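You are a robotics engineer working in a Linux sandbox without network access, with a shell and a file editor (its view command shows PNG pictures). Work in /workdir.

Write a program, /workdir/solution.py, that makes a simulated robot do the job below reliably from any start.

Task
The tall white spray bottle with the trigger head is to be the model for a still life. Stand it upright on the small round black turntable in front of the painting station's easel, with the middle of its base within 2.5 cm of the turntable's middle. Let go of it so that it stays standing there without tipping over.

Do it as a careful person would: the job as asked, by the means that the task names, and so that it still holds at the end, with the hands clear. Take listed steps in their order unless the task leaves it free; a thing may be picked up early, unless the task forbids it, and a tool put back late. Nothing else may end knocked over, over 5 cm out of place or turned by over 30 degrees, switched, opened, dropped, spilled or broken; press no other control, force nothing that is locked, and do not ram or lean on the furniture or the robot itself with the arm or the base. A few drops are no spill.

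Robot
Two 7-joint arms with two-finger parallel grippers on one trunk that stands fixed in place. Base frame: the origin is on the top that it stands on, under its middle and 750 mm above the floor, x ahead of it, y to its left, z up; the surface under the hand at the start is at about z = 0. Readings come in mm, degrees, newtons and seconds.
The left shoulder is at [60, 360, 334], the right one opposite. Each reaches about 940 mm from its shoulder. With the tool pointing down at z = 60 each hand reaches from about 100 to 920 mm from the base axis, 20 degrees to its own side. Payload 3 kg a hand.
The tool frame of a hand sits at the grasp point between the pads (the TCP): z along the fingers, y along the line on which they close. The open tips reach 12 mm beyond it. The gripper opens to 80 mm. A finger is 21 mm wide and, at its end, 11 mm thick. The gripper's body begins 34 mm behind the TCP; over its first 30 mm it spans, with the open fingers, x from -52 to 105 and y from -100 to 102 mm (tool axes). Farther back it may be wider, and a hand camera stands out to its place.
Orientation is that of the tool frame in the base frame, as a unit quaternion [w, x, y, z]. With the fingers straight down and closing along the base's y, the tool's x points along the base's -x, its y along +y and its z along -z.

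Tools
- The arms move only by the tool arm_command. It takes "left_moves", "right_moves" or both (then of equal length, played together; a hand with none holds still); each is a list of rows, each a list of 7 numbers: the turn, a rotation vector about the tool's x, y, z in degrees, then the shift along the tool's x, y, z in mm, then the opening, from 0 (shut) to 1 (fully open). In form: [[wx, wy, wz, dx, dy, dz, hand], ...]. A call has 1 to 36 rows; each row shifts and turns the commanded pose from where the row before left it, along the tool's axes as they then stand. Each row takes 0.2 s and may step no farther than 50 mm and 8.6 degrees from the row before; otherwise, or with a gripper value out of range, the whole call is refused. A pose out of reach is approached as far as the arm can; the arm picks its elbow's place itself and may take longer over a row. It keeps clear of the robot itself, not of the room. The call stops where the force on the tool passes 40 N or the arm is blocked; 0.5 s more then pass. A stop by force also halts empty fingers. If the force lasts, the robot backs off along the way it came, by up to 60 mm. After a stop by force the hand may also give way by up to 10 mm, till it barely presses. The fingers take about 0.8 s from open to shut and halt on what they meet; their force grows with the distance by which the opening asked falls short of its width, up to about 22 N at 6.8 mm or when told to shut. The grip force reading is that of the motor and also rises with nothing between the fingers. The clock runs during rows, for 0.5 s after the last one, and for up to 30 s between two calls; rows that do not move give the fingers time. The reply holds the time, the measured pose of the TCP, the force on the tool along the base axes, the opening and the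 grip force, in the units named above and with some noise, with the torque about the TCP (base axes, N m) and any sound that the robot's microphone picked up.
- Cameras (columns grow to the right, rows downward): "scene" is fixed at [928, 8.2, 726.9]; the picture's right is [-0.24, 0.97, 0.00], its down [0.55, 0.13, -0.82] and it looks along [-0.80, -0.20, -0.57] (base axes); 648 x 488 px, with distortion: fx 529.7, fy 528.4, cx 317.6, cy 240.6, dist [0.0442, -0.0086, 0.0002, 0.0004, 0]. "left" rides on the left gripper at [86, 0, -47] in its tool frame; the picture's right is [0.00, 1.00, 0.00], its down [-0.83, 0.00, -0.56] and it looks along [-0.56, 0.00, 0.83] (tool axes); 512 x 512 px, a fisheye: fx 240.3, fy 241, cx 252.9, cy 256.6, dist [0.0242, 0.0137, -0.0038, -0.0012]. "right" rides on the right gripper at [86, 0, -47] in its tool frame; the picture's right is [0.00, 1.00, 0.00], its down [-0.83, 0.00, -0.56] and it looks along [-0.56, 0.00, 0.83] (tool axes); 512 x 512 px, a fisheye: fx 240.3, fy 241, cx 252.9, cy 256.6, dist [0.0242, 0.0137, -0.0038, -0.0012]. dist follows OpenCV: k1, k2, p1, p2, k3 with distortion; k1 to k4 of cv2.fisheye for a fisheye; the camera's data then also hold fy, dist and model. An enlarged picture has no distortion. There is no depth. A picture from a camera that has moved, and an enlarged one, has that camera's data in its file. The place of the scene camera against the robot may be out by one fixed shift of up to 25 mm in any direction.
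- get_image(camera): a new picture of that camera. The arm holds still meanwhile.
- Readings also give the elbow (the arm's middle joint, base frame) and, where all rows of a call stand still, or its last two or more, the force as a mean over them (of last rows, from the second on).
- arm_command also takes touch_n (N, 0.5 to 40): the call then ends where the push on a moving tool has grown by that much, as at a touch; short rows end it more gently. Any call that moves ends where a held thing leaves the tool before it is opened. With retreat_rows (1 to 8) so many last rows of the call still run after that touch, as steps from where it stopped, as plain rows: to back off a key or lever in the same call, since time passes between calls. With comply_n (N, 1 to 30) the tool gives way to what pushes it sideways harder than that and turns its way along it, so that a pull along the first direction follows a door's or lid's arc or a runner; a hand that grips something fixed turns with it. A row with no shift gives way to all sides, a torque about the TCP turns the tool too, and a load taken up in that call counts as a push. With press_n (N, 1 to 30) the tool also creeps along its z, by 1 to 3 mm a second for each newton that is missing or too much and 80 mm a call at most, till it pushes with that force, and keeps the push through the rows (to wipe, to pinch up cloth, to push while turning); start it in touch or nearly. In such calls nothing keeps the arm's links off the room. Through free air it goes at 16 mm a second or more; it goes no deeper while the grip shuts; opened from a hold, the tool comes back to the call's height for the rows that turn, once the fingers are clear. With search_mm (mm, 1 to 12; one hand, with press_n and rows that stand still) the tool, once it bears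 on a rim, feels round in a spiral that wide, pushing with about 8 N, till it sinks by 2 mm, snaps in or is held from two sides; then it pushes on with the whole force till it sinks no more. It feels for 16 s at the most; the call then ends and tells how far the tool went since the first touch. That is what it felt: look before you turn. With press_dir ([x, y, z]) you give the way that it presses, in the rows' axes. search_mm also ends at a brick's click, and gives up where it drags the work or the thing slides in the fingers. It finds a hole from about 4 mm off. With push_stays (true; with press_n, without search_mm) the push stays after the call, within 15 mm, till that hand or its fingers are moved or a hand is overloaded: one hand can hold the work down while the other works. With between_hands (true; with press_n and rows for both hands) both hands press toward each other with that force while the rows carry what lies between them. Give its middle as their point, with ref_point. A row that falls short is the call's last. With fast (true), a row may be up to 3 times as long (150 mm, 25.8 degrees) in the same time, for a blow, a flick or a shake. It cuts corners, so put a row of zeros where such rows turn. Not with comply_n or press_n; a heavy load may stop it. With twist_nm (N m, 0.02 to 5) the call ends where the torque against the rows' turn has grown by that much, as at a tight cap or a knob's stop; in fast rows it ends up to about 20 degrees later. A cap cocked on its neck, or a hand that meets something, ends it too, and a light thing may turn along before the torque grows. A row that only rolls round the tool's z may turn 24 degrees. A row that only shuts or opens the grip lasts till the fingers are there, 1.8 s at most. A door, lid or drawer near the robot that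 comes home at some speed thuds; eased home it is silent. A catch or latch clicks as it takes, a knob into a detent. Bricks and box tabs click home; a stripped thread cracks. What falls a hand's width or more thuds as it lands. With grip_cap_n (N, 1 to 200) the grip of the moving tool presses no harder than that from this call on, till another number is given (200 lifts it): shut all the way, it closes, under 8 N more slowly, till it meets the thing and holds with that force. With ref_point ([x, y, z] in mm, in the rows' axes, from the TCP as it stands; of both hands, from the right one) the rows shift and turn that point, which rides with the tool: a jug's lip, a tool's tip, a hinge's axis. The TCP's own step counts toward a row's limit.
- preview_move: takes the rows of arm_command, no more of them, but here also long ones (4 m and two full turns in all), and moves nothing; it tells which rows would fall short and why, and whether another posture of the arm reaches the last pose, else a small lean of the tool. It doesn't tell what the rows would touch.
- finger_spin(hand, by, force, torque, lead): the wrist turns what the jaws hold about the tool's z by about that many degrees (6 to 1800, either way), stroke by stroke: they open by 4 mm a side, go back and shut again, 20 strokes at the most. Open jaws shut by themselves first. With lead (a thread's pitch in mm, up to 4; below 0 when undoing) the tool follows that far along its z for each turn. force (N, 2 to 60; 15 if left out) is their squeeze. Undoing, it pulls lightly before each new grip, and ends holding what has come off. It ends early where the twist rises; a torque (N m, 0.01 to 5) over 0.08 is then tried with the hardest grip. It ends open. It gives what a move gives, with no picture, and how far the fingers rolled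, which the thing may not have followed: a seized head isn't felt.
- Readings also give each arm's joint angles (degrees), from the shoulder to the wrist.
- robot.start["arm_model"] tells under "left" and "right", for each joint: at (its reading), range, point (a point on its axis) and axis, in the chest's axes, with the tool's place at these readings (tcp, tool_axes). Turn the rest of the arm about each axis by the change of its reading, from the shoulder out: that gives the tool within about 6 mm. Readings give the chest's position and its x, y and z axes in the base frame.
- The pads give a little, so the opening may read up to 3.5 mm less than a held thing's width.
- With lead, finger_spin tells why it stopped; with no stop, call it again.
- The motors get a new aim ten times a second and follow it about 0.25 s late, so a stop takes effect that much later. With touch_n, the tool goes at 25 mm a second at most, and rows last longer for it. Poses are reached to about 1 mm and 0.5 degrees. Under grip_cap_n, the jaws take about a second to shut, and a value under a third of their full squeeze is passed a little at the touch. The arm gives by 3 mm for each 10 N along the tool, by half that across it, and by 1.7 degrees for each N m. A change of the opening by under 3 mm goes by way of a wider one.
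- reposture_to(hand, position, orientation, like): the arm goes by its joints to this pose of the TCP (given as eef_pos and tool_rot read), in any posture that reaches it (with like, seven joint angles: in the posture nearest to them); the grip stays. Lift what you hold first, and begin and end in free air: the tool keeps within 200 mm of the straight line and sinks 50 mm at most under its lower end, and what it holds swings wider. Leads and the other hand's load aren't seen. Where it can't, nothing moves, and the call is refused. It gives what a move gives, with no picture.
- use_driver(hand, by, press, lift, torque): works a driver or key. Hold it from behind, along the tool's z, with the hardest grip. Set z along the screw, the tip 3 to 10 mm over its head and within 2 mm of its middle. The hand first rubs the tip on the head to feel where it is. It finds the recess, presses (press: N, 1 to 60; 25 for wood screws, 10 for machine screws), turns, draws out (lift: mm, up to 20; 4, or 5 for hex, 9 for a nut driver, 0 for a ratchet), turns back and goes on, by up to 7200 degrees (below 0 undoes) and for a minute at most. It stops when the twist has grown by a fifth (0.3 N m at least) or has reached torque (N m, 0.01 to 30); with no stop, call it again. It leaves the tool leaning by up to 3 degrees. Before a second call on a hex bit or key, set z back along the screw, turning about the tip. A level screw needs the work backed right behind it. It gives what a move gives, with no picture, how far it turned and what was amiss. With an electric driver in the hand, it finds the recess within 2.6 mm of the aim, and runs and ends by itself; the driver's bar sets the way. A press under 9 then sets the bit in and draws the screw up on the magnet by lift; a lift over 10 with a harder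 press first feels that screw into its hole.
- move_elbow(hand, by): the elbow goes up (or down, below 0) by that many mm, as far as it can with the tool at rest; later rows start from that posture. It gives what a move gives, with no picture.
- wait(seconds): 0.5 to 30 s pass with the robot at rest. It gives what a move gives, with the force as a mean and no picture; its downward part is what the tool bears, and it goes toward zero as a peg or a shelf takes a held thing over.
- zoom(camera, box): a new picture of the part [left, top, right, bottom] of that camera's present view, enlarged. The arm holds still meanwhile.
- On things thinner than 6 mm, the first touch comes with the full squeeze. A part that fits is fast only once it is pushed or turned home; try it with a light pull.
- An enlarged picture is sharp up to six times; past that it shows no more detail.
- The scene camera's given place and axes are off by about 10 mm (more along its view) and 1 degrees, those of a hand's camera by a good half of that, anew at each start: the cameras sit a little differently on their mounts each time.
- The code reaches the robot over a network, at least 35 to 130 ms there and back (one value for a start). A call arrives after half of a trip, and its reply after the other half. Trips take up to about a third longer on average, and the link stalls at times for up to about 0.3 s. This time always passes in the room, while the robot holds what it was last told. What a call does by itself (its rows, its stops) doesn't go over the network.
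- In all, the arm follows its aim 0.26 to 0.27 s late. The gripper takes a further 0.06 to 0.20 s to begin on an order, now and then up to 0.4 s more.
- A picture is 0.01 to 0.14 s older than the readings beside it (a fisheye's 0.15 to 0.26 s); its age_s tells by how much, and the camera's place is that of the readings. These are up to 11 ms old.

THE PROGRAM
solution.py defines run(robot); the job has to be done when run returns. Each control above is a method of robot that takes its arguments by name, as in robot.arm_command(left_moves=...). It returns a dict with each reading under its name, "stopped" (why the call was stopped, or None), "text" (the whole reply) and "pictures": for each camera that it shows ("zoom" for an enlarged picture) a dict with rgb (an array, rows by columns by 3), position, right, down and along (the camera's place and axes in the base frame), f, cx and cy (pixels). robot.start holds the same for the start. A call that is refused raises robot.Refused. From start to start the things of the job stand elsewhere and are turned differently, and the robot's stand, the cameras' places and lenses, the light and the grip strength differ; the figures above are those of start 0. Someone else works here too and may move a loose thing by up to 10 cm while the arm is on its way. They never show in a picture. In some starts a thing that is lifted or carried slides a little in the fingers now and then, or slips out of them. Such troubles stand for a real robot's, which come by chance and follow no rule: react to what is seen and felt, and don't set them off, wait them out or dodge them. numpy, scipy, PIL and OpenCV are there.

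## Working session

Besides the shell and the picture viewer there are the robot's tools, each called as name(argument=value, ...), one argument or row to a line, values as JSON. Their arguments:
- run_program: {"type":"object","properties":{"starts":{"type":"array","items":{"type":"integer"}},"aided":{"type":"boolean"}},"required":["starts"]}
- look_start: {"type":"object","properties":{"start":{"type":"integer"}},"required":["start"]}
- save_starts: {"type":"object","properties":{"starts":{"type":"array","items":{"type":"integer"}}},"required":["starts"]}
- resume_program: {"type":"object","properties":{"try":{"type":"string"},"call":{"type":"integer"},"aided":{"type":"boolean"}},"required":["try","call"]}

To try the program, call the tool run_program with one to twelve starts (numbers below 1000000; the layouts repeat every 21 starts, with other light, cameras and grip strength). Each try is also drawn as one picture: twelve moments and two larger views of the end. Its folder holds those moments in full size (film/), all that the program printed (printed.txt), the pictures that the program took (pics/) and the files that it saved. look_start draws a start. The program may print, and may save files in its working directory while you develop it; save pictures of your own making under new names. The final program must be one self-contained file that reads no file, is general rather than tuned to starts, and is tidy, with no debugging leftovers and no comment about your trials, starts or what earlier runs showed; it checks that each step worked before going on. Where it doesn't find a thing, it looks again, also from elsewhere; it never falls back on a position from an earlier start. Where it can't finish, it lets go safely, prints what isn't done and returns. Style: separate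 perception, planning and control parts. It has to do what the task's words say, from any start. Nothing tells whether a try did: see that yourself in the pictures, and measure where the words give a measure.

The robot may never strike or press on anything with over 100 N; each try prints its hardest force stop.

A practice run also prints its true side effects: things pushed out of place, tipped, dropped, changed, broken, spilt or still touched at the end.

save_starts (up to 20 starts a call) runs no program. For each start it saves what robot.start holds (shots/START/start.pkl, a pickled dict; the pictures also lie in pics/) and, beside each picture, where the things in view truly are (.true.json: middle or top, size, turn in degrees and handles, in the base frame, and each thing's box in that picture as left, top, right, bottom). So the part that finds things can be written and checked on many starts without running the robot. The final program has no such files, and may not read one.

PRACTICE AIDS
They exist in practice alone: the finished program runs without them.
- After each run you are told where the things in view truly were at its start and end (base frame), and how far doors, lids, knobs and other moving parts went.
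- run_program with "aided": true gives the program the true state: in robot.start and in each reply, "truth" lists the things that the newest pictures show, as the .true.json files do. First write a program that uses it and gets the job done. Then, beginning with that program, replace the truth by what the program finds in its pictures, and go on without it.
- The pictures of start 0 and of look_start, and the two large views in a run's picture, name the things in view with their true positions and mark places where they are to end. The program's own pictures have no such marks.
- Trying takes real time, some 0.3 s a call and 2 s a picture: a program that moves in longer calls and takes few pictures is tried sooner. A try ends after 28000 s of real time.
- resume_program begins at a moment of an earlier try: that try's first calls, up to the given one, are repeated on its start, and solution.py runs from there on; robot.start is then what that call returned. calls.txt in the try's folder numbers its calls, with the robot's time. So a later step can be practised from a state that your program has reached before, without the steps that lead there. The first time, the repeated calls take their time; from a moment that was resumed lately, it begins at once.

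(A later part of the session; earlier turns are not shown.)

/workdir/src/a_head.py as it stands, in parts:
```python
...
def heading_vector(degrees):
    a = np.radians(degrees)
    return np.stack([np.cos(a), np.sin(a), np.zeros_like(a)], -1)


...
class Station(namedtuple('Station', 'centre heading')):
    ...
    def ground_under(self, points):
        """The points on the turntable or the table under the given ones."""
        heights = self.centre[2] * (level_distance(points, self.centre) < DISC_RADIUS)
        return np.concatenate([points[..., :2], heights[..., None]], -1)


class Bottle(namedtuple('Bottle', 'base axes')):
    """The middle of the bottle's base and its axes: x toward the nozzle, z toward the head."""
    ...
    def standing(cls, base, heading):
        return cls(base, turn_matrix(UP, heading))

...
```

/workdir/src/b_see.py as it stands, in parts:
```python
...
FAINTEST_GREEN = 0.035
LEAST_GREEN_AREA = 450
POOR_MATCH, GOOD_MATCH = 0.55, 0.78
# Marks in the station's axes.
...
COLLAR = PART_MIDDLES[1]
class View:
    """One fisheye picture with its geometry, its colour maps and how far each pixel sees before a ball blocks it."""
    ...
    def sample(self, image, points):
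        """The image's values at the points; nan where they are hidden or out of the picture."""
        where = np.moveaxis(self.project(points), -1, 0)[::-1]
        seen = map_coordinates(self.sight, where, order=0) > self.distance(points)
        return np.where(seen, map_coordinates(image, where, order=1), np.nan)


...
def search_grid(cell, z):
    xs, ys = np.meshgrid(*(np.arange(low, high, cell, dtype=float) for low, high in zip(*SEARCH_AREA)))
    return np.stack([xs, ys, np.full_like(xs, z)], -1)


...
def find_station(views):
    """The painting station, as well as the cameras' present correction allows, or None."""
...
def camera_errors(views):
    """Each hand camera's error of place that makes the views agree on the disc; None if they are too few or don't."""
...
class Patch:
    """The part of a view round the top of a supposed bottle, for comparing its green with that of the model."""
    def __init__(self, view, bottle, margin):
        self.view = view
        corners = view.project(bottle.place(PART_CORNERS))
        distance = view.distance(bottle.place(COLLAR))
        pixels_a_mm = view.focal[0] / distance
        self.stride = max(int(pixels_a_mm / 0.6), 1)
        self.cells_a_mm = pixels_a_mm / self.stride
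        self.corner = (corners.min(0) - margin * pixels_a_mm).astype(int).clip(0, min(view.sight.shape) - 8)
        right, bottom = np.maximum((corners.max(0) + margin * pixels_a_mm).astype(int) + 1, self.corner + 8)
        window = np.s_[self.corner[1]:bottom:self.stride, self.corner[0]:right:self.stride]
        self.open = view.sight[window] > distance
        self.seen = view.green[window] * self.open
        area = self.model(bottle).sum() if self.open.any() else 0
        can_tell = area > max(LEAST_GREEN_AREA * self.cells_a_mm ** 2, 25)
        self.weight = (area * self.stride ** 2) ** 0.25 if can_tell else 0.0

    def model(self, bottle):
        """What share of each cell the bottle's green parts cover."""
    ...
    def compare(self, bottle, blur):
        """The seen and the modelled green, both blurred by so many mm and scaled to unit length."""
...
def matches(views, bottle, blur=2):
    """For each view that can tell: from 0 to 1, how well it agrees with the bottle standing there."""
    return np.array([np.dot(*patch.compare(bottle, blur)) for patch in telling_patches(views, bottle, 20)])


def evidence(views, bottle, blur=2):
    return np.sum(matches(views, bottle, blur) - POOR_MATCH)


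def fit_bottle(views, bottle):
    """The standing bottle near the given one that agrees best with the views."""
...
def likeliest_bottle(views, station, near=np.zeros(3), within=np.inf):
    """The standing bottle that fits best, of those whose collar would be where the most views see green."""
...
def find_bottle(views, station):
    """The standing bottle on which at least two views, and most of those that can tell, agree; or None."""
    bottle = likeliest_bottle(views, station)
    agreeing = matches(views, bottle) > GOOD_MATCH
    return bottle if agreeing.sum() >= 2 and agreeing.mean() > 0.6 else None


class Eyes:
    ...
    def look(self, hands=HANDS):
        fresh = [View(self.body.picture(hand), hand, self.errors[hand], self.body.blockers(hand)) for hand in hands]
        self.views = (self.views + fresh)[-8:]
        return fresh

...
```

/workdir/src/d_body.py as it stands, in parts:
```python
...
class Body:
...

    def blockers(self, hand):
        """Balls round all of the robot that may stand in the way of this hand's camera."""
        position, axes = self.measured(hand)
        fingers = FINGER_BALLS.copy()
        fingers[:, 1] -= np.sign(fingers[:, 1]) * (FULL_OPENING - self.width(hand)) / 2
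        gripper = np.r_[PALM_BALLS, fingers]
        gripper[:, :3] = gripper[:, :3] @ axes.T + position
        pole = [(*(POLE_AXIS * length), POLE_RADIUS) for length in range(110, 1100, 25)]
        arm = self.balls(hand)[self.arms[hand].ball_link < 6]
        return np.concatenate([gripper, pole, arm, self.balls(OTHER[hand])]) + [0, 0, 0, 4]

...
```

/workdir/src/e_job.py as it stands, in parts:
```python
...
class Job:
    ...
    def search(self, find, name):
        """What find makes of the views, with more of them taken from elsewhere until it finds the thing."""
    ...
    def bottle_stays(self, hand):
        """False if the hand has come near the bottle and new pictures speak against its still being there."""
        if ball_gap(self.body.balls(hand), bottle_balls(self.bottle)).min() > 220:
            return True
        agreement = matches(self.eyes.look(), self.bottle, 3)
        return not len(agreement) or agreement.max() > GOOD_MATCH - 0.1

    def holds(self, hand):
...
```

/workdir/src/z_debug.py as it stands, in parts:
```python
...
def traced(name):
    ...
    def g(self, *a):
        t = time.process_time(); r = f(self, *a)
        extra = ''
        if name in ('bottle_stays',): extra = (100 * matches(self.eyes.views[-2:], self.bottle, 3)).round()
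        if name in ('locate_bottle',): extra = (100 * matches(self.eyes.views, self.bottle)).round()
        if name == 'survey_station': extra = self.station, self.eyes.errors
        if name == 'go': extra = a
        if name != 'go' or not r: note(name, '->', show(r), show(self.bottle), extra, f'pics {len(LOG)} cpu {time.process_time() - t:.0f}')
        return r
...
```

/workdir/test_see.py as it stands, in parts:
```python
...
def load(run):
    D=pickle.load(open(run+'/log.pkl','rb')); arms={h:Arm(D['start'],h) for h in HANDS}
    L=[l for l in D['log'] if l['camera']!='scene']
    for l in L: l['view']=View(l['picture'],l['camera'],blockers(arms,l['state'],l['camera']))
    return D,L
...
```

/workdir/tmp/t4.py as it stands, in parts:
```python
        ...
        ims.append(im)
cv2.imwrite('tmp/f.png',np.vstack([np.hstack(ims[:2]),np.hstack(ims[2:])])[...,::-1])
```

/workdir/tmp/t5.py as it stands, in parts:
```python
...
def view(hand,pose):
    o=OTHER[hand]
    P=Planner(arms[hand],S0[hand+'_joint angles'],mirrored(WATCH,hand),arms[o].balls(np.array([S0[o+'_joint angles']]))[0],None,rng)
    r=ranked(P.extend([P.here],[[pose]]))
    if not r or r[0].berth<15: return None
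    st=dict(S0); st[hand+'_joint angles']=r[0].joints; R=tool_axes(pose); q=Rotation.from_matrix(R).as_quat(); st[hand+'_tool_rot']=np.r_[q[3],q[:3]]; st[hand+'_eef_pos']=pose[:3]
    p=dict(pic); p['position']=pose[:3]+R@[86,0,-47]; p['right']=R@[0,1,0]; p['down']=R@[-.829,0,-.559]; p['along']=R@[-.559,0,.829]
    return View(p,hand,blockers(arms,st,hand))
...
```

run_program(
  starts=[42,44,47,53,56,61],
)

```text
start 42: the program ran to its end; ended at 157 s after 94 calls; force stops 0; side effects: none; picture: runs/014_start42/film.png
truly, at the start (base frame, mm): spray bottle middle [332.0, -429.0, 135.0], turned -45.0 degrees; turntable top [225.0, 109.0, 65.0], turned -45.0 degrees; spray bottle trigger middle [306.0, -404.0, 225.0], turned to -0.0 degrees (shut 0.0, open 20.0); black selector knob middle [518.0, 181.0, 320.0], turned to 160.0 degrees (shut 0.0, open 280.0); mode switch middle [495.0, 165.0, 162.0], turned to 22.0 degrees (shut -22.0, open 22.0); canvas panel middle [393.0, 211.0, 220.0], turned -60.0 degrees; white jog knob middle [481.0, 163.0, 118.0], turned to -0.0 degrees (shut -90.0, open 90.0); red start button middle [511.0, 172.0, 111.0], slid to -0.0 (shut 0.0, open 3.0); motor power switch middle [482.0, 165.0, 97.0], slid to 5.0 (shut 0.0, open 5.0); rinse glass middle [324.0, -63.0, 29.0], turned -60.0 degrees; paint brush middle [533.0, 0.0, 3.0], turned 63.0 degrees; painting station middle [354.0, 132.0, 182.0], turned -60.0 degrees
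truly, at the end (base frame, mm): spray bottle middle [227.0, 111.0, 200.0], turned -124.0 degrees; turntable top [225.0, 109.0, 65.0], turned -46.0 degrees; spray bottle trigger middle [247.0, 141.0, 290.0], turned to -0.0 degrees (shut 0.0, open 20.0); canvas panel middle [393.0, 211.0, 220.0], turned -60.0 degrees; black selector knob middle [518.0, 181.0, 320.0], turned to 160.0 degrees (shut 0.0, open 280.0)
truly, parts that move: spray bottle trigger turns from 0 (shut) to 20 (open) degrees: -0 at the start, -0 to -0 on the way, -0 at the end; black selector knob turns from 0 (shut) to 280 (open) degrees: 160 at the start, 160 to 160 on the way, 160 at the end; mode switch turns from -22 (shut) to 22 (open) degrees: 22 at the start, 22 to 22 on the way, 22 at the end; white jog knob turns from -90 (shut) to 90 (open) degrees: -0 at the start, -0 to -0 on the way, -0 at the end; red start button slides from 0 (shut) to 3 (open) mm: -0 at the start, -0 to -0 on the way, -0 at the end; motor power switch slides from 0 (shut) to 5 (open) mm: 5 at the start, 5 to 5 on the way, 5 at the end; black turntable turns from 0 (shut) to 360 (open) degrees: -0 at the start, -1 to 0.1 on the way, -1 at the end
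Done: the spray bottle stands in the middle of the turntable.

start 44: the program ran to its end; ended at 207 s after 133 calls; force stops 0; side effects: none; picture: runs/014_start44/film.png
truly, at the start (base frame, mm): spray bottle middle [186.0, -259.0, 135.0], turned -90.0 degrees; turntable top [436.0, 168.0, 65.0], turned -90.0 degrees; canvas panel middle [627.0, 121.0, 220.0], turned -105.0 degrees; black selector knob middle [694.0, 11.0, 320.0], turned to 160.0 degrees (shut 0.0, open 280.0); painting station middle [544.0, 92.0, 182.0], turned -105.0 degrees; white jog knob middle [655.0, 25.0, 118.0], turned to -0.0 degrees (shut -90.0, open 90.0); black turntable middle [436.0, 168.0, 63.0], turned to -0.0 degrees (shut 0.0, open 360.0); red start button middle [682.0, 10.0, 111.0], slid to -0.0 (shut 0.0, open 3.0); spray bottle trigger middle [186.0, -223.0, 225.0], turned to -0.0 degrees (shut 0.0, open 20.0); rinse glass middle [385.0, -24.0, 29.0], turned -105.0 degrees
truly, at the end (base frame, mm): spray bottle middle [439.0, 168.0, 200.0], turned 177.0 degrees; turntable top [436.0, 168.0, 65.0], turned -90.0 degrees; spray bottle trigger middle [475.0, 166.0, 290.0], turned to -0.0 degrees (shut 0.0, open 20.0)
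truly, parts that move: black selector knob turns from 0 (shut) to 280 (open) degrees: 160 at the start, 160 to 160 on the way, 160 at the end; white jog knob turns from -90 (shut) to 90 (open) degrees: -0 at the start, -0 to -0 on the way, -0 at the end; black turntable turns from 0 (shut) to 360 (open) degrees: -0 at the start, -0.5 to 2 on the way, -0.4 at the end; red start button slides from 0 (shut) to 3 (open) mm: -0 at the start, -0 to -0 on the way, -0 at the end; spray bottle trigger turns from 0 (shut) to 20 (open) degrees: -0 at the start, -0 to -0 on the way, -0 at the end
Done: the spray bottle stands in the middle of the turntable.

start 47: the program ran to its end; ended at 137 s after 94 calls; force stops 0; side effects: none; picture: runs/014_start47/film.png
truly, at the start (base frame, mm): spray bottle middle [214.0, 130.0, 135.0], turned -90.0 degrees; turntable top [436.0, 168.0, 65.0], turned -90.0 degrees; canvas panel middle [627.0, 121.0, 220.0], turned -105.0 degrees; red start button middle [682.0, 10.0, 111.0], slid to -0.0 (shut 0.0, open 3.0); painting station middle [544.0, 92.0, 182.0], turned -105.0 degrees; rinse glass middle [385.0, -24.0, 29.0], turned -105.0 degrees; black turntable middle [436.0, 168.0, 63.0], turned to -0.0 degrees (shut 0.0, open 360.0); spray bottle trigger middle [214.0, 167.0, 225.0], turned to -0.0 degrees (shut 0.0, open 20.0); paint brush middle [577.0, -127.0, 3.0], turned 18.0 degrees
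truly, at the end (base frame, mm): spray bottle middle [434.0, 169.0, 200.0], turned 5.0 degrees; turntable top [436.0, 168.0, 65.0], turned -90.0 degrees; spray bottle trigger middle [398.0, 166.0, 290.0], turned to -0.0 degrees (shut 0.0, open 20.0)
truly, parts that move: red start button slides from 0 (shut) to 3 (open) mm: -0 at the start, -0 to -0 on the way, -0 at the end; black turntable turns from 0 (shut) to 360 (open) degrees: -0 at the start, -0.5 to -0 on the way, -0.4 at the end; spray bottle trigger turns from 0 (shut) to 20 (open) degrees: -0 at the start, -0 to -0 on the way, -0 at the end
Done: the spray bottle stands in the middle of the turntable.

start 53: the program ran to its end; ended at 242 s after 158 calls; force stops 0; side effects: none; picture: runs/014_start53/film.png
truly, at the start (base frame, mm): spray bottle middle [-19.0, -190.0, 135.0], turned -90.0 degrees; turntable top [436.0, 118.0, 65.0], turned -90.0 degrees; canvas panel middle [627.0, 71.0, 220.0], turned -105.0 degrees; painting station middle [544.0, 42.0, 182.0], turned -105.0 degrees; black turntable middle [436.0, 118.0, 63.0], turned to -0.0 degrees (shut 0.0, open 360.0); rinse glass middle [385.0, -74.0, 29.0], turned -105.0 degrees; paint brush middle [577.0, -177.0, 3.0], turned 18.0 degrees
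truly, at the end (base frame, mm): spray bottle middle [438.0, 119.0, 200.0], turned -169.0 degrees; turntable top [436.0, 118.0, 65.0], turned -88.0 degrees; spray bottle trigger middle [474.0, 126.0, 290.0], turned to -0.0 degrees (shut 0.0, open 20.0)
truly, parts that move: black turntable turns from 0 (shut) to 360 (open) degrees: -0 at the start, -0.1 to 1.7 on the way, 1.7 at the end; spray bottle trigger turns from 0 (shut) to 20 (open) degrees: -0 at the start, -0 to -0 on the way, -0 at the end
Done: the spray bottle stands in the middle of the turntable.

start 56: the program ran to its end; ended at 212 s after 143 calls; force stops 0; side effects: none; picture: runs/014_start56/film.png
truly, at the start (base frame, mm): spray bottle middle [-109.0, -79.0, 135.0], turned -90.0 degrees; turntable top [386.0, 118.0, 65.0], turned -90.0 degrees; canvas panel middle [577.0, 71.0, 220.0], turned -105.0 degrees; black turntable middle [386.0, 118.0, 63.0], turned to -0.0 degrees (shut 0.0, open 360.0); painting station middle [494.0, 42.0, 182.0], turned -105.0 degrees; rinse glass middle [335.0, -74.0, 29.0], turned -105.0 degrees
truly, at the end (base frame, mm): spray bottle middle [388.0, 117.0, 200.0], turned 166.0 degrees; turntable top [386.0, 118.0, 65.0], turned -91.0 degrees; spray bottle trigger middle [424.0, 108.0, 290.0], turned to -0.0 degrees (shut 0.0, open 20.0)
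truly, parts that move: black turntable turns from 0 (shut) to 360 (open) degrees: -0 at the start, -0.6 to -0 on the way, -0.6 at the end; spray bottle trigger turns from 0 (shut) to 20 (open) degrees: -0 at the start, -0 to -0 on the way, -0 at the end
Done: the spray bottle stands in the middle of the turntable.

start 61: the program ran to its end; ended at 148 s after 94 calls; force stops 0; side effects: none; picture: runs/014_start61/film.png
truly, at the start (base frame, mm): spray bottle middle [247.0, -319.0, 135.0], turned -90.0 degrees; turntable top [436.0, 118.0, 65.0], turned -90.0 degrees; canvas panel middle [627.0, 71.0, 220.0], turned -105.0 degrees; spray bottle trigger middle [247.0, -283.0, 225.0], turned to -0.0 degrees (shut 0.0, open 20.0); painting station middle [544.0, 42.0, 182.0], turned -105.0 degrees; white jog knob middle [655.0, -25.0, 118.0], turned to -0.0 degrees (shut -90.0, open 90.0); red start button middle [682.0, -40.0, 111.0], slid to -0.0 (shut 0.0, open 3.0); black turntable middle [436.0, 118.0, 63.0], turned to -0.0 degrees (shut 0.0, open 360.0); rinse glass middle [385.0, -74.0, 29.0], turned -105.0 degrees; paint brush middle [577.0, -177.0, 3.0], turned 18.0 degrees
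truly, at the end (base frame, mm): spray bottle middle [437.0, 119.0, 200.0], turned -174.0 degrees; turntable top [436.0, 118.0, 65.0], turned -86.0 degrees; spray bottle trigger middle [473.0, 122.0, 290.0], turned to -0.0 degrees (shut 0.0, open 20.0)
truly, parts that move: spray bottle trigger turns from 0 (shut) to 20 (open) degrees: -0 at the start, -0 to -0 on the way, -0 at the end; white jog knob turns from -90 (shut) to 90 (open) degrees: -0 at the start, -0 to -0 on the way, -0 at the end; red start button slides from 0 (shut) to 3 (open) mm: -0 at the start, -0 to -0 on the way, -0 at the end; black turntable turns from 0 (shut) to 360 (open) degrees: -0 at the start, -0 to 4 on the way, 4 at the end
Done: the spray bottle stands in the middle of the turntable.
```

```bash
cd /workdir && for s in 42 44 47 53 56 61; do echo "== $s"; grep -v '^    ' runs/014_start$s/moves.txt | grep -v '^bottle_stays -> True' | sed 's/array//g' | cut -c1-250; grep 'stopped\|left the' runs/014_start$s/moves.txt | grep -v 'as much as was asked' | cut -c1-250; done
```

```text
== 42
go -> False None ('left', ([ 45.8, 204.1, 316. ,  75. ,  10. ])) pics 2 cpu 1
survey_station -> None None (Station(centre=([224.5, 109.6,  66. ]), heading=30.0), {'left': ([-1.7,  0.3, -0.3, -0.1,  0.2,  0.2]), 'right': ([ 1.7, -1.2, -4.4,  0.1,  0. , -0.5])}) pics 6 cpu 10
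locate_bottle -> None B[ 334.5 -431.5    0. ] 134 [91. 97.] pics 6 cpu 5
plan -> right neck turn -105 tilt 90 cost 21 B[ 334.5 -431.5    0. ] 134  pics 6 cpu 10
take -> True B[ 333.2 -430.3    0. ] 135  pics 22 cpu 2
bring -> True B[ 333.2 -430.3    0. ] 135  pics 22 cpu 1
set_down -> None B[ 333.2 -430.3    0. ] 135  pics 22 cpu 0
deliver -> None B[225.4 107.8  66. ] 56  pics 22 cpu 1
withdraw -> None B[225.7 109.8  66. ] 54  pics 24 cpu 4
locate_bottle -> None B[227.2 107.7  66. ] 58 [94. 92.] pics 26 cpu 3
== 44
survey_station -> None None (Station(centre=([434.6, 170.8,  66. ]), heading=-15.0), {'left': ([ 3.6,  6.4, -9. , -0.4,  0.4, -0. ]), 'right': ([ 7. ,  1.9,  2.8,  0.8,  0.7, -0. ])}) pics 6 cpu 7
locate_bottle -> None B[ 185.9 -257.7    0. ] 85 [72. 96. 94.] pics 7 cpu 14
plan -> right neck turn -105 tilt 90 cost 25 B[ 185.9 -257.7    0. ] 85  pics 7 cpu 6
bottle_stays -> False B[ 185.9 -257.7    0. ] 85 [61.] pics 9 cpu 0
take -> False B[ 185.9 -257.7    0. ] 85  pics 9 cpu 0
withdraw -> None B[ 185.9 -257.7    0. ] 85  pics 11 cpu 1
locate_bottle -> None B[ 186.8 -261.6    0. ] 91 [97. 93.] pics 15 cpu 10
plan -> right neck turn -105 tilt 90 cost 24 B[ 186.8 -261.6    0. ] 91  pics 15 cpu 6
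take -> True B[ 183.5 -259.     0. ] 90  pics 33 cpu 3
bring -> True B[ 183.5 -259.     0. ] 90  pics 33 cpu 1
set_down -> None B[ 183.5 -259.     0. ] 90  pics 33 cpu 0
deliver -> None B[435.4 171.   66. ] 1  pics 33 cpu 1
withdraw -> None B[438.8 169.5  66. ] -5  pics 35 cpu 4
locate_bottle -> None B[433.9 171.1  66. ] -3 [92. 88.] pics 37 cpu 3
== 47
survey_station -> None None (Station(centre=([436.4, 169.2,  66. ]), heading=-15.0), {'left': ([-8.7,  2.7,  0.5, -0.5,  0.6, -0.7]), 'right': ([ 7.9,  0.7, -6.5, -0.1, -0.1, -0.2])}) pics 6 cpu 7
locate_bottle -> None B[214.3 128.1   0. ] 91 [93. 95. 89. 93.] pics 6 cpu 4
plan -> left neck turn -120 tilt 90 cost 22 B[214.3 128.1   0. ] 91  pics 6 cpu 5
take -> True B[216.2 128.1   0. ] 93  pics 22 cpu 2
bring -> True B[216.2 128.1   0. ] 93  pics 22 cpu 1
set_down -> None B[216.2 128.1   0. ] 93  pics 22 cpu 0
deliver -> None B[436.2 170.2  66. ] -173  pics 22 cpu 1
withdraw -> None B[435.7 172.3  66. ] -172  pics 24 cpu 4
locate_bottle -> None B[437.4 170.3  66. ] -176 [92. 92.] pics 26 cpu 2
== 53
survey_station -> None None (Station(centre=([436. , 118.8,  66. ]), heading=-16.0), {'left': ([ 6.2, -0.1, 13.2, -0.1,  0.5, -0.2]), 'right': ([ 2.3, -1.1,  1.3, -0.6, -0.1, -0.1])}) pics 6 cpu 7
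locate_bottle -> None B[ -19.  -194.7    0. ] 89 [97. 97. 96.] pics 6 cpu 5
plan -> right head turn 180 tilt -24 cost 25 B[ -19.  -194.7    0. ] 89  pics 6 cpu 12
take -> True B[ -19.  -193.3    0. ] 89  pics 26 cpu 3
bring -> True B[ -19.  -193.3    0. ] 89  pics 26 cpu 1
set_down -> None B[ -19.  -193.3    0. ] 89  pics 26 cpu 0
deliver -> None B[ 170.  -128.8    0. ] 102  pics 26 cpu 1
withdraw -> None B[ 170.  -128.8    0. ] 102  pics 28 cpu 3
locate_bottle -> None B[ 167.3 -132.5    0. ] 99 [97. 92.] pics 31 cpu 7
plan -> right neck turn -105 tilt 90 cost 19 B[ 167.3 -132.5    0. ] 99  pics 31 cpu 6
take -> True B[ 169.4 -128.3    0. ] 102  pics 47 cpu 3
bring -> True B[ 169.4 -128.3    0. ] 102  pics 47 cpu 1
set_down -> None B[ 169.4 -128.3    0. ] 102  pics 47 cpu 0
deliver -> None B[435.1 119.2  66. ] 13  pics 47 cpu 1
withdraw -> None B[436.7 119.1  66. ] 11  pics 49 cpu 4
locate_bottle -> None B[434.8 119.4  66. ] 12 [94. 89.] pics 51 cpu 3
== 56
survey_station -> None None (Station(centre=([385.9, 119.8,  66. ]), heading=-16.0), {'left': ([ 4.1, -2.5, 13.7, -0.7, -0.2,  0.3]), 'right': ([ 0.8, -0.8, -6.5, -0.7, -0. ,  0.4])}) pics 6 cpu 7
locate_bottle -> None B[-109.6  -82.1    0. ] 89 [97. 94.] pics 6 cpu 4
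plan -> right head turn 0 tilt -15 cost 60 B[-109.6  -82.1    0. ] 89  pics 6 cpu 11
take -> True B[-109.9  -82.6    0. ] 89  pics 22 cpu 2
bring -> True B[-109.9  -82.6    0. ] 89  pics 22 cpu 2
set_down -> None B[-109.9  -82.6    0. ] 89  pics 22 cpu 0
deliver -> None B[ 170.2 -129.6    0. ] -28  pics 22 cpu 2
withdraw -> None B[ 170.4 -132.     0. ] -27  pics 24 cpu 2
locate_bottle -> None B[ 168.8 -128.6    0. ] -28 [87. 91.] pics 26 cpu 3
plan -> left neck turn 105 tilt 90 cost 21 B[ 168.8 -128.6    0. ] -28  pics 26 cpu 7
take -> True B[ 169.7 -129.1    0. ] -28  pics 40 cpu 3
bring -> True B[ 169.7 -129.1    0. ] -28  pics 40 cpu 1
set_down -> None B[ 169.7 -129.1    0. ] -28  pics 40 cpu 0
deliver -> None B[385.5 121.2  66. ] -14  pics 40 cpu 1
withdraw -> None B[385.1 115.7  66. ] -5  pics 42 cpu 4
locate_bottle -> None B[385.5 119.8  66. ] -13 [91. 87.] pics 44 cpu 3
== 61
survey_station -> None None (Station(centre=([435.4, 118.6,  66. ]), heading=-15.0), {'left': ([ -3.8,   2. , -12.7,  -0.5,   0.5,   0.2]), 'right': ([-0.4,  4. ,  6.1, -0.5,  0.3, -0.6])}) pics 6 cpu 7
locate_bottle -> None B[ 244.8 -321.8    0. ] 88 [86. 98.] pics 6 cpu 4
plan -> right neck turn -105 tilt 90 cost 20 B[ 244.8 -321.8    0. ] 88  pics 6 cpu 6
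take -> True B[ 246.9 -320.6    0. ] 91  pics 22 cpu 2
bring -> True B[ 246.9 -320.6    0. ] 91  pics 22 cpu 1
set_down -> None B[ 246.9 -320.6    0. ] 91  pics 22 cpu 0
deliver -> None B[434.7 119.8  66. ] 10  pics 22 cpu 1
withdraw -> None B[435.5 118.7  66. ] 3  pics 24 cpu 4
locate_bottle -> None B[433.5 119.8  66. ] 5 [91. 88.] pics 26 cpu 3
```

```bash
cd /workdir && cat > lib.py <<'E'
import sys,time,pickle,glob,re
exec(''.join(open(f'/workdir/src/{n}.py').read() for n in ('a_head','b_see','c_plan','d_body','e_job')))
np.set_printoptions(precision=1,suppress=True,linewidth=200)
def load(run):
    D=pickle.load(open(run+'/log.pkl','rb')); L=D['log']
    for l in L: l['view']=View(l['picture'],l['camera'],np.zeros(6),l['blockers'])
    n=int(re.search(r'survey_station.*pics (\d+)',open(run+'/moves.txt').read()).group(1))
    err=camera_errors([l['view'] for l in L[:n]][-8:])
    for l in L: l['view']=View(l['picture'],l['camera'],err[l['camera']],l['blockers'])
    return D,L,find_station([l['view'] for l in L[:n]])
def patch_picture(l,b,size=300):
    v=l['view']; p=Patch(v,b,20); h,w=p.seen.shape; x,y=p.corner
    rgb=l['picture']['rgb'][y:y+h*p.stride,x:x+w*p.stride]
    g=lambda a:np.dstack([(255*a).clip(0,255).astype(np.uint8)]*3)
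    m=g(p.model(b)); m[~p.open]=(120,0,0)
    out=np.vstack([cv2.resize(i,(size,size),interpolation=cv2.INTER_NEAREST) for i in (rgb,g(p.seen*6),m)])
    cv2.putText(out,f"{l['camera']} {np.dot(*p.compare(b,3)):.2f} w{p.weight:.1f}",(5,size+20),0,0.6,(255,255,0),2)
    return out
E
cat > tmp/t6.py <<'E'
exec(open('lib.py').read())
D,L,st=load('runs/014_start44'); b=Bottle.standing(np.array([186,-261.,0]),90)
cv2.imwrite('tmp/f.png',np.hstack([patch_picture(L[i],b) for i in (0,1,6,7,8)])[...,::-1])
E
python tmp/t6.py; grep bottle_stays runs/014_start44/moves.txt | cut -c1-80
```

```text
bottle_stays -> False B[ 185.9 -257.7    0. ] 85 [61.] pics 9 cpu 0
bottle_stays -> True B[ 186.8 -261.6    0. ] 91 [90.] pics 17 cpu 0
bottle_stays -> True B[ 186.8 -261.6    0. ] 91 [88.] pics 19 cpu 0
bottle_stays -> True B[ 186.8 -261.6    0. ] 91 [92.] pics 21 cpu 0
bottle_stays -> True B[ 186.8 -261.6    0. ] 91 [92.] pics 23 cpu 0
bottle_stays -> True B[ 186.8 -261.6    0. ] 91 [93.] pics 25 cpu 0
bottle_stays -> True B[ 186.8 -261.6    0. ] 91 [95.] pics 27 cpu 0
bottle_stays -> True B[ 183.5 -259.     0. ] 90 [98.] pics 29 cpu 0
bottle_stays -> True B[ 183.5 -259.     0. ] 90 [97.] pics 31 cpu 0
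bottle_stays -> True B[ 183.5 -259.     0. ] 90 [95.] pics 33 cpu 0
```

View /workdir/tmp/f.png

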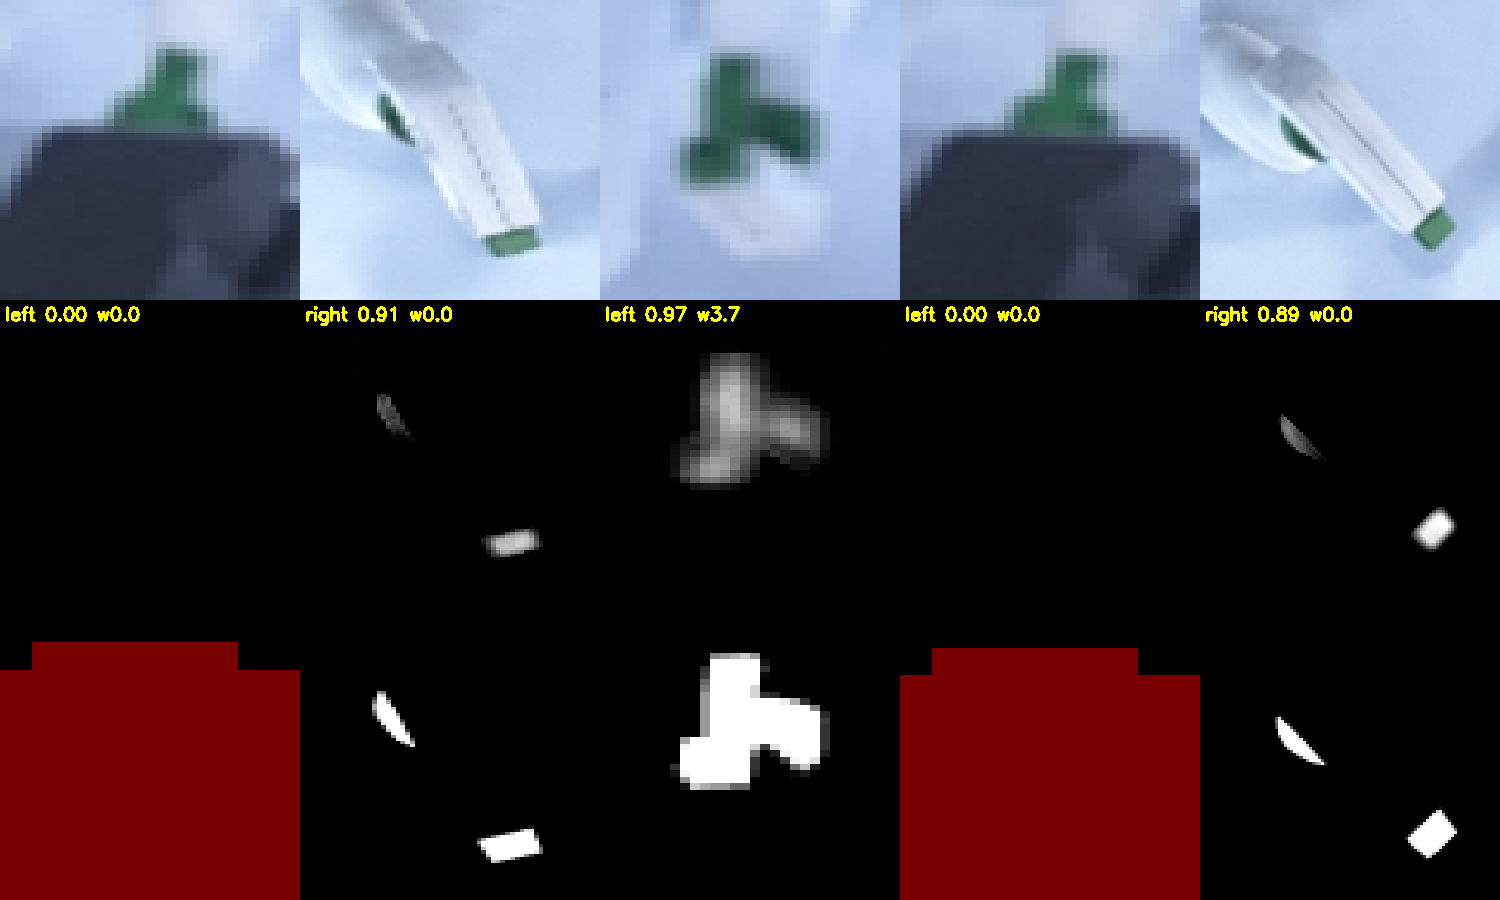

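```bash
cd /workdir && sed -i 's/^LEAST_GREEN_AREA = 450/LEAST_GREEN_AREA = 250/' src/b_see.py && python - <<'E'
s=open('/workdir/src/e_job.py').read()
s=s.replace('''        agreement = matches(self.eyes.look(), self.bottle, 3)
        return not len(agreement) or agreement.max() > GOOD_MATCH - 0.1
''','''        agreement = matches(self.eyes.look(), self.bottle, blur=5)
        return not len(agreement) or agreement.max() > FAIR_MATCH
''')
open('/workdir/src/e_job.py','w').write(s)
s=open('/workdir/src/b_see.py').read()
s=s.replace("POOR_MATCH, GOOD_MATCH = 0.55, 0.78","POOR_MATCH, FAIR_MATCH, GOOD_MATCH = 0.55, 0.65, 0.78")
open('/workdir/src/b_see.py','w').write(s)
s=open('/workdir/src/z_debug.py').read()
s=s.replace("self.bottle, 3)).round()","self.bottle, 5)).round()")
open('/workdir/src/z_debug.py','w').write(s)
E
cat > tmp/t7.py <<'E'
exec(open('lib.py').read())
rng=np.random.default_rng(1)
for run in sys.argv[1:]:
    D,L,st=load(run); txt=open(run+'/moves.txt').read().splitlines(); print(run)
    last=0
    for line in txt:
        m=re.match(r'(\w+) -> .*B\[(.*?)\] (\S+) .*pics (\d+)',line)
        if not m: continue
        b=Bottle.standing(np.array(m.group(2).split(),float),float(m.group(3))); n=int(m.group(4))
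        if m.group(1)=='withdraw': last=n
        if m.group(1)=='locate_bottle':
            V=[l['view'] for l in L[last:n]][-8:]; x=find_bottle(V,st); y=likeliest_bottle(V[:2],st)
            print('  find',None if x is None else (x.base.round(),round(x.heading),(100*matches(V,x)).round().astype(int).tolist()),'two:',y.base.round(),(100*matches(V[:2],y)).round().astype(int).tolist())
        if m.group(1)=='bottle_stays':
            V=[l['view'] for l in L[n-2:n]]
            rate=[np.mean([matches(V,Bottle.standing(b.base+d*heading_vector(a),b.heading),5).max(initial=0 if len(matches(V,Bottle.standing(b.base+d*heading_vector(a),b.heading),5)) else 1)<FAIR_MATCH for a in range(0,360,30)]) for d in (5,10,15,25,50)]
            print('      ',(100*matches(V,b,5)).round().astype(int).tolist(),(100*np.array(rate)).round().astype(int).tolist(),end='')
        if m.group(1)=='take': print()
E
R=(runs/014_start*); (OMP_NUM_THREADS=1 python tmp/t7.py ${R[@]:0:3} > tmp/o1.txt 2>&1 &  OMP_NUM_THREADS=1 python tmp/t7.py ${R[@]:3} > tmp/o2.txt 2>&1; wait; cat tmp/o1.txt tmp/o2.txt | sed 's/array//g; s/, / /g; s/      / |/g' | cut -c1-420)
```

```text
runs/014_start42
  find (([ 334. -432.    0.]) 134 [91 97]) two: [ 334. -431.    0.] [91]
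 | [95] [0 100 100 100 100] | [95] [0 100 100 100 100] | [97] [0 58 100 100 100] | [98] [0 0 50 83 100] | [98] [0 0 33 75 100] | [99] [0 0 42 83 100] | [99] [0 0 50 100 100] | [99] [0 8 83 100 83]
  find (([227. 108.  66.]) 57 [94 92]) two: [227. 108.  66.] [94 92]
runs/014_start44
  find (([ 186. -262.    0.]) 89 [86 92 95]) two: [ 208. -257.    0.] [86]
 | [68] [58 67 100 100 100]
  find (([ 186. -262.    0.]) 91 [92 97 93]) two: [ 185. -262.    0.] [93]
 | [94] [0 67 100 100 100] | [92] [0 58 100 100 100] | [95] [0 58 92 100 100] | [96] [0 25 83 100 100] | [96] [0 17 50 92 100] | [95] [0 8 33 75 100] | [97] [0 0 42 75 100] | [98] [0 0 42 100 100] | [97] [0 17 83 100 75]
  find (([434. 171.  66.]) -3 [92 88]) two: [434. 171.  66.] [92 88]
runs/014_start47
  find None two: [ 172. -460.    0.] []
 | [93 12] [0 75 92 100 100] | [96 23] [0 83 100 100 100] | [98 24] [0 100 100 100 100] | [96 11] [0 25 83 100 92] | [95 21] [0 0 25 67 100] | [96 12] [0 0 17 67 100] | [95 9] [0 0 42 83 100] | [89 11] [0 33 75 92 58]
  find (([437. 170.  66.]) -176 [92 92]) two: [437. 170.  66.] [92 92]
runs/014_start53
  find (([ -19. -195.    0.]) 89 [97 96 96]) two: [ -19. -194.    0.] [97 97]
 | [98 98] [0 0 17 75 100] | [98 95] [0 0 8 83 100] | [98 95] [0 0 0 83 100] | [98 98] [0 0 17 83 100] | [98 96] [0 0 25 75 100] | [99 98] [0 0 25 75 100] | [98 98] [0 0 25 75 100] | [98 98] [0 0 25 75 100] | [98 99] [0 0 17 75 100] | [98 99] [0 0 0 67 92]
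  find (([ 169. -131.    0.]) 102 [96 86 92]) two: [ 169. -131.    0.] [96 86]
 | [98 84] [0 0 42 75 100] | [98 83] [0 0 42 75 100] | [98 87] [0 0 42 75 100] | [98 89] [0 0 8 58 100] | [98 86] [0 0 0 50 100] | [97 95] [0 0 0 58 100] | [96 97] [0 0 0 83 100] | [96 96] [0 0 42 83 100]
  find (([435. 119.  66.]) 12 [94 89]) two: [435. 119.  66.] [94 89]
runs/014_start56
  find (([-110.  -82.    0.]) 88 [96 94]) two: [-110.  -82.    0.] [96 94]
 | [95 96] [0 0 50 100 100] | [98 98] [0 8 58 92 83] | [96 98] [0 33 67 92 100] | [97 97] [0 25 58 92 100] | [98] [0 17 67 92 100] | [98] [0 17 67 92 100] | [97] [0 8 50 83 100] | [96] [0 0 58 75 92]
  find (([ 169. -129.    0.]) -28 [87 91]) two: [ 169. -129.    0.] [87 91]
 | [91 95] [0 0 58 100 100] | [91 95] [0 0 58 100 100] | [91 95] [0 0 58 100 100] | [93 95] [0 0 67 100 100] | [96 96] [0 0 58 100 100] | [93 96] [0 0 33 75 100] | [93 95] [0 0 25 75 100] | [95 95] [0 0 33 75 100] | [93 94] [0 0 33 100 100] | [97 95] [0 8 83 100 100]
  find (([386. 120.  66.]) -13 [91 87]) two: [386. 120.  66.] [91 87]
runs/014_start61
  find None two: [ 242. -323.    0.] [91]
 | [96] [0 100 100 100 100] | [93] [0 100 100 83 75] | [95] [0 33 100 100 100] | [93] [0 8 25 75 100] | [93] [0 17 33 75 100] | [96] [0 0 42 75 100] | [95] [0 0 33 83 100] | [98] [0 0 75 100 75]
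  find (([434. 120.  66.]) 5 [91 88]) two: [434. 120.  66.] [91 88]
```

```bash
cd /workdir && cat > tmp/t6.py <<'E'
exec(open('lib.py').read())
out=[]
for run,b in (('runs/014_start47',Bottle.standing(np.array([214,128.,0]),90)),('runs/014_start61',Bottle.standing(np.array([247,-321.,0]),90))):
    D,L,st=load(run)
    out+=[patch_picture(l,b,200) for l in L[:6] if Patch(l['view'],b,20).open.any()]
cv2.imwrite('tmp/f.png',np.hstack(out)[...,::-1])
E
python tmp/t6.py
```

```text
(no output)
```

View /workdir/tmp/f.png

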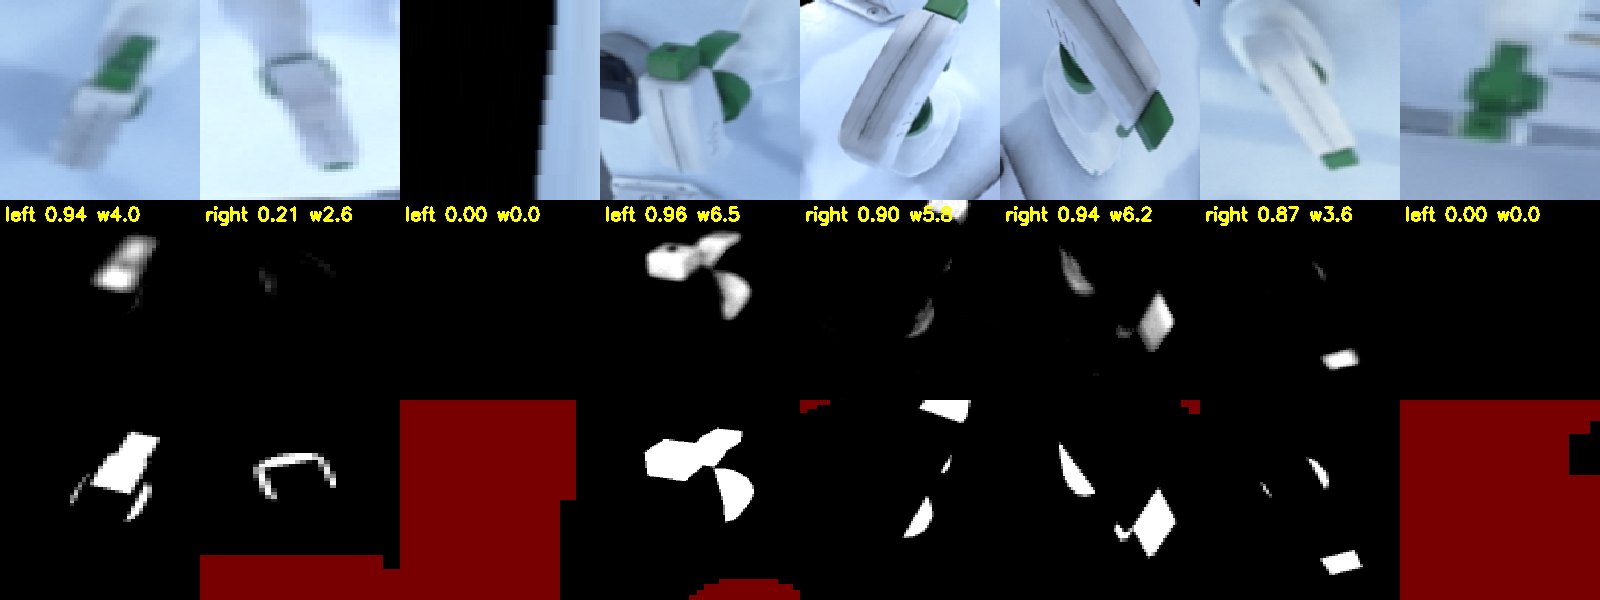

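```bash
cd /workdir && python - <<'E'
s=open('/workdir/src/b_see.py').read()
s=s.replace('''        area = self.model(bottle).sum() if self.open.any() else 0
        can_tell = area > max(LEAST_GREEN_AREA * self.cells_a_mm ** 2, 25)
        self.weight = (area * self.stride ** 2) ** 0.25 if can_tell else 0.0
''','''        self.weight = self.telling_power(bottle) if self.open.any() else 0.0

    def telling_power(self, bottle):
        """Grows with the green that should show, not counting thin slivers; 0 if that is too little to judge by."""
        solid = (cv2.GaussianBlur(self.model(bottle), (0, 0), max(2 * self.cells_a_mm, 1)) > 0.65).sum()
        return (solid * self.stride ** 2) ** 0.25 if solid > max(LEAST_GREEN_AREA * self.cells_a_mm ** 2, 8) else 0.0
''').replace("LEAST_GREEN_AREA = 250","LEAST_GREEN_AREA = 80")
open('/workdir/src/b_see.py','w').write(s)
E
sed -i 's/rate=\[.*/rate=[]/; s/,(100\*np.array(rate)).round().astype(int).tolist()//' tmp/t7.py
R=(runs/014_start*); (OMP_NUM_THREADS=1 python tmp/t7.py ${R[@]:0:3} > tmp/o1.txt 2>&1 &  OMP_NUM_THREADS=1 python tmp/t7.py ${R[@]:3} > tmp/o2.txt 2>&1; wait; cat tmp/o1.txt tmp/o2.txt | sed 's/array//g; s/, / /g; s/      //g' | cut -c1-420)
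```

```text
runs/014_start42
  find (([ 334. -432.    0.]) 134 [91 97]) two: [ 334. -431.    0.] [91]
 [95] [95] [97] [98] [98] [99] [99] [99]
  find (([227. 108.  66.]) 58 [94 92]) two: [227. 108.  66.] [94 92]
runs/014_start44
  find (([ 186. -262.    0.]) 89 [86 92 95]) two: [ 208. -257.    0.] [86]
 [68]
  find (([ 187. -262.    0.]) 92 [92 97 93]) two: [ 185. -262.    0.] [93]
 [94] [92] [95] [96] [96] [95] [97] [98] [97]
  find (([434. 171.  66.]) -3 [92 88]) two: [434. 171.  66.] [92 88]
runs/014_start47
  find None two: [ 172. -460.    0.] []
 [93 12] [96 23] [98] [96 11] [95] [96 12] [95 9] [89 11]
  find (([437. 170.  66.]) -175 [92 92]) two: [437. 170.  66.] [92 92]
runs/014_start53
  find (([ -19. -195.    0.]) 89 [97 96 96]) two: [ -19. -194.    0.] [97 97]
 [98 98] [98 95] [98 95] [98 98] [98 96] [99 98] [98 98] [98 98] [98 99] [98 99]
  find (([ 169. -132.    0.]) 101 [96 85 92]) two: [ 169. -131.    0.] [96 85]
 [98 84] [98 83] [98 87] [98 89] [98 86] [97 95] [96 97] [96 96]
  find (([435. 119.  66.]) 12 [94 89]) two: [435. 119.  66.] [94 89]
runs/014_start56
  find (([-110.  -83.    0.]) 89 [96 94 91]) two: [-110.  -82.    0.] [94 95]
 [95 96] [98 98] [96 98] [97 97] [98 96] [98 96] [97] [96]
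  find (([ 169. -128.    0.]) -28 [87 91]) two: [ 169. -128.    0.] [87 91]
 [91 95] [91 95] [91 95] [93 95] [96 96] [93 96] [93 95] [95 95] [93 94] [97 95]
  find (([386. 120.  66.]) -13 [91 87]) two: [386. 120.  66.] [91 87]
runs/014_start61
  find None two: [ 242. -323.    0.] [91]
 [96] [93] [95] [93] [93] [96] [95] [98]
  find (([433. 120.  66.]) 5 [91 88]) two: [433. 120.  66.] [91 88]
```

```bash
cd /workdir && sed -i 's/max(2 \* self.cells_a_mm, 1)) > 0.65/max(2 * self.cells_a_mm, 1.2)) > 0.75/; s/LEAST_GREEN_AREA = 80/LEAST_GREEN_AREA = 70/' src/b_see.py && cat > tmp/t8.py <<'E'
exec(open('lib.py').read())
D,L,station=load('runs/014_start47'); views=[l['view'] for l in L[:6]]
b=Bottle.standing(np.array([214,128.,0]),90)
print(100*matches(views,b),evidence(views,b,8))
bases = station.ground_under(search_grid(6, 0))
votes = sum(np.nan_to_num(view.sample(view.green, bases + COLLAR) / (2 * FAINTEST_GREEN)).clip(max=1) for view in views)
votes = cv2.GaussianBlur(votes, (0, 0), 1.5)
peaks = votes >= cv2.dilate(votes, np.ones((5, 5)))
o=np.argsort(-votes[peaks])[:25]
print([(p[:2].tolist(),round(float(v),1)) for p,v in zip(bases[peaks][o],votes[peaks][o])])
guesses = [Bottle.standing(base, heading) for base in bases[peaks][o] for heading in range(0, 360, 30)]
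guesses.sort(key=lambda guess: -evidence(views, guess, 8))
for g in guesses[:8]:
    f=fit_bottle(views,g); print(g.base,round(g.heading),100*matches(views,g,8),'->',f.base,round(f.heading),100*matches(views,f))
E
python tmp/t8.py
```

```text
[93.  95.2 87.8 92.5] 1.6757894
[([220.0, 140.0], 1.3), ([208.0, 158.0], 1.3), ([454.0, -466.0], 0.7), ([424.0, -322.0], 0.7), ([202.0, -58.0], 0.2), ([280.0, 248.0], 0.1), ([202.0, 242.0], 0.1), ([262.0, 218.0], 0.0), ([232.0, 242.0], 0.0), ([292.0, -16.0], 0.0), ([526.0, -256.0], 0.0), ([502.0, -286.0], 0.0), ([550.0, -274.0], 0.0), ([262.0, 32.0], 0.0), ([448.0, -142.0], 0.0), ([256.0, 68.0], 0.0), ([328.0, -70.0], 0.0), ([586.0, -448.0], 0.0), ([172.0, -460.0], 0.0), ([382.0, -148.0], 0.0), ([268.0, -76.0], 0.0), ([292.0, -154.0], 0.0), ([328.0, -106.0], 0.0), ([364.0, -100.0], 0.0), ([190.0, -412.0], 0.0)]
[ 172. -460.    0.] -150 [] -> [ 172. -460.    0.] -150 []
[ 172. -460.    0.] -120 [] -> [ 172. -460.    0.] -120 []
[ 190. -412.    0.] 150 [] -> [ 190. -412.    0.] 150 []
[ 190. -412.    0.] 180 [] -> [ 190. -412.    0.] 180 []
[220. 140.   0.] 90 [75.8 70.5 27.6 43.6] -> [214.5 128.1   0. ] 91 [92.4 95.  88.7 92.7]
[ 454. -466.    0.] -60 [84.8  0.1] -> [ 451.6 -469.6    0. ] -57 [67.2  0. ]
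[ 454. -466.    0.] -150 [84.6  0. ] -> [ 454.7 -467.2    0. ] -152 [80.5  0. ]
[ 454. -466.    0.] 150 [84.3  0.1] -> [ 454.6 -466.3    0. ] 150 [80.6  0.1]
```

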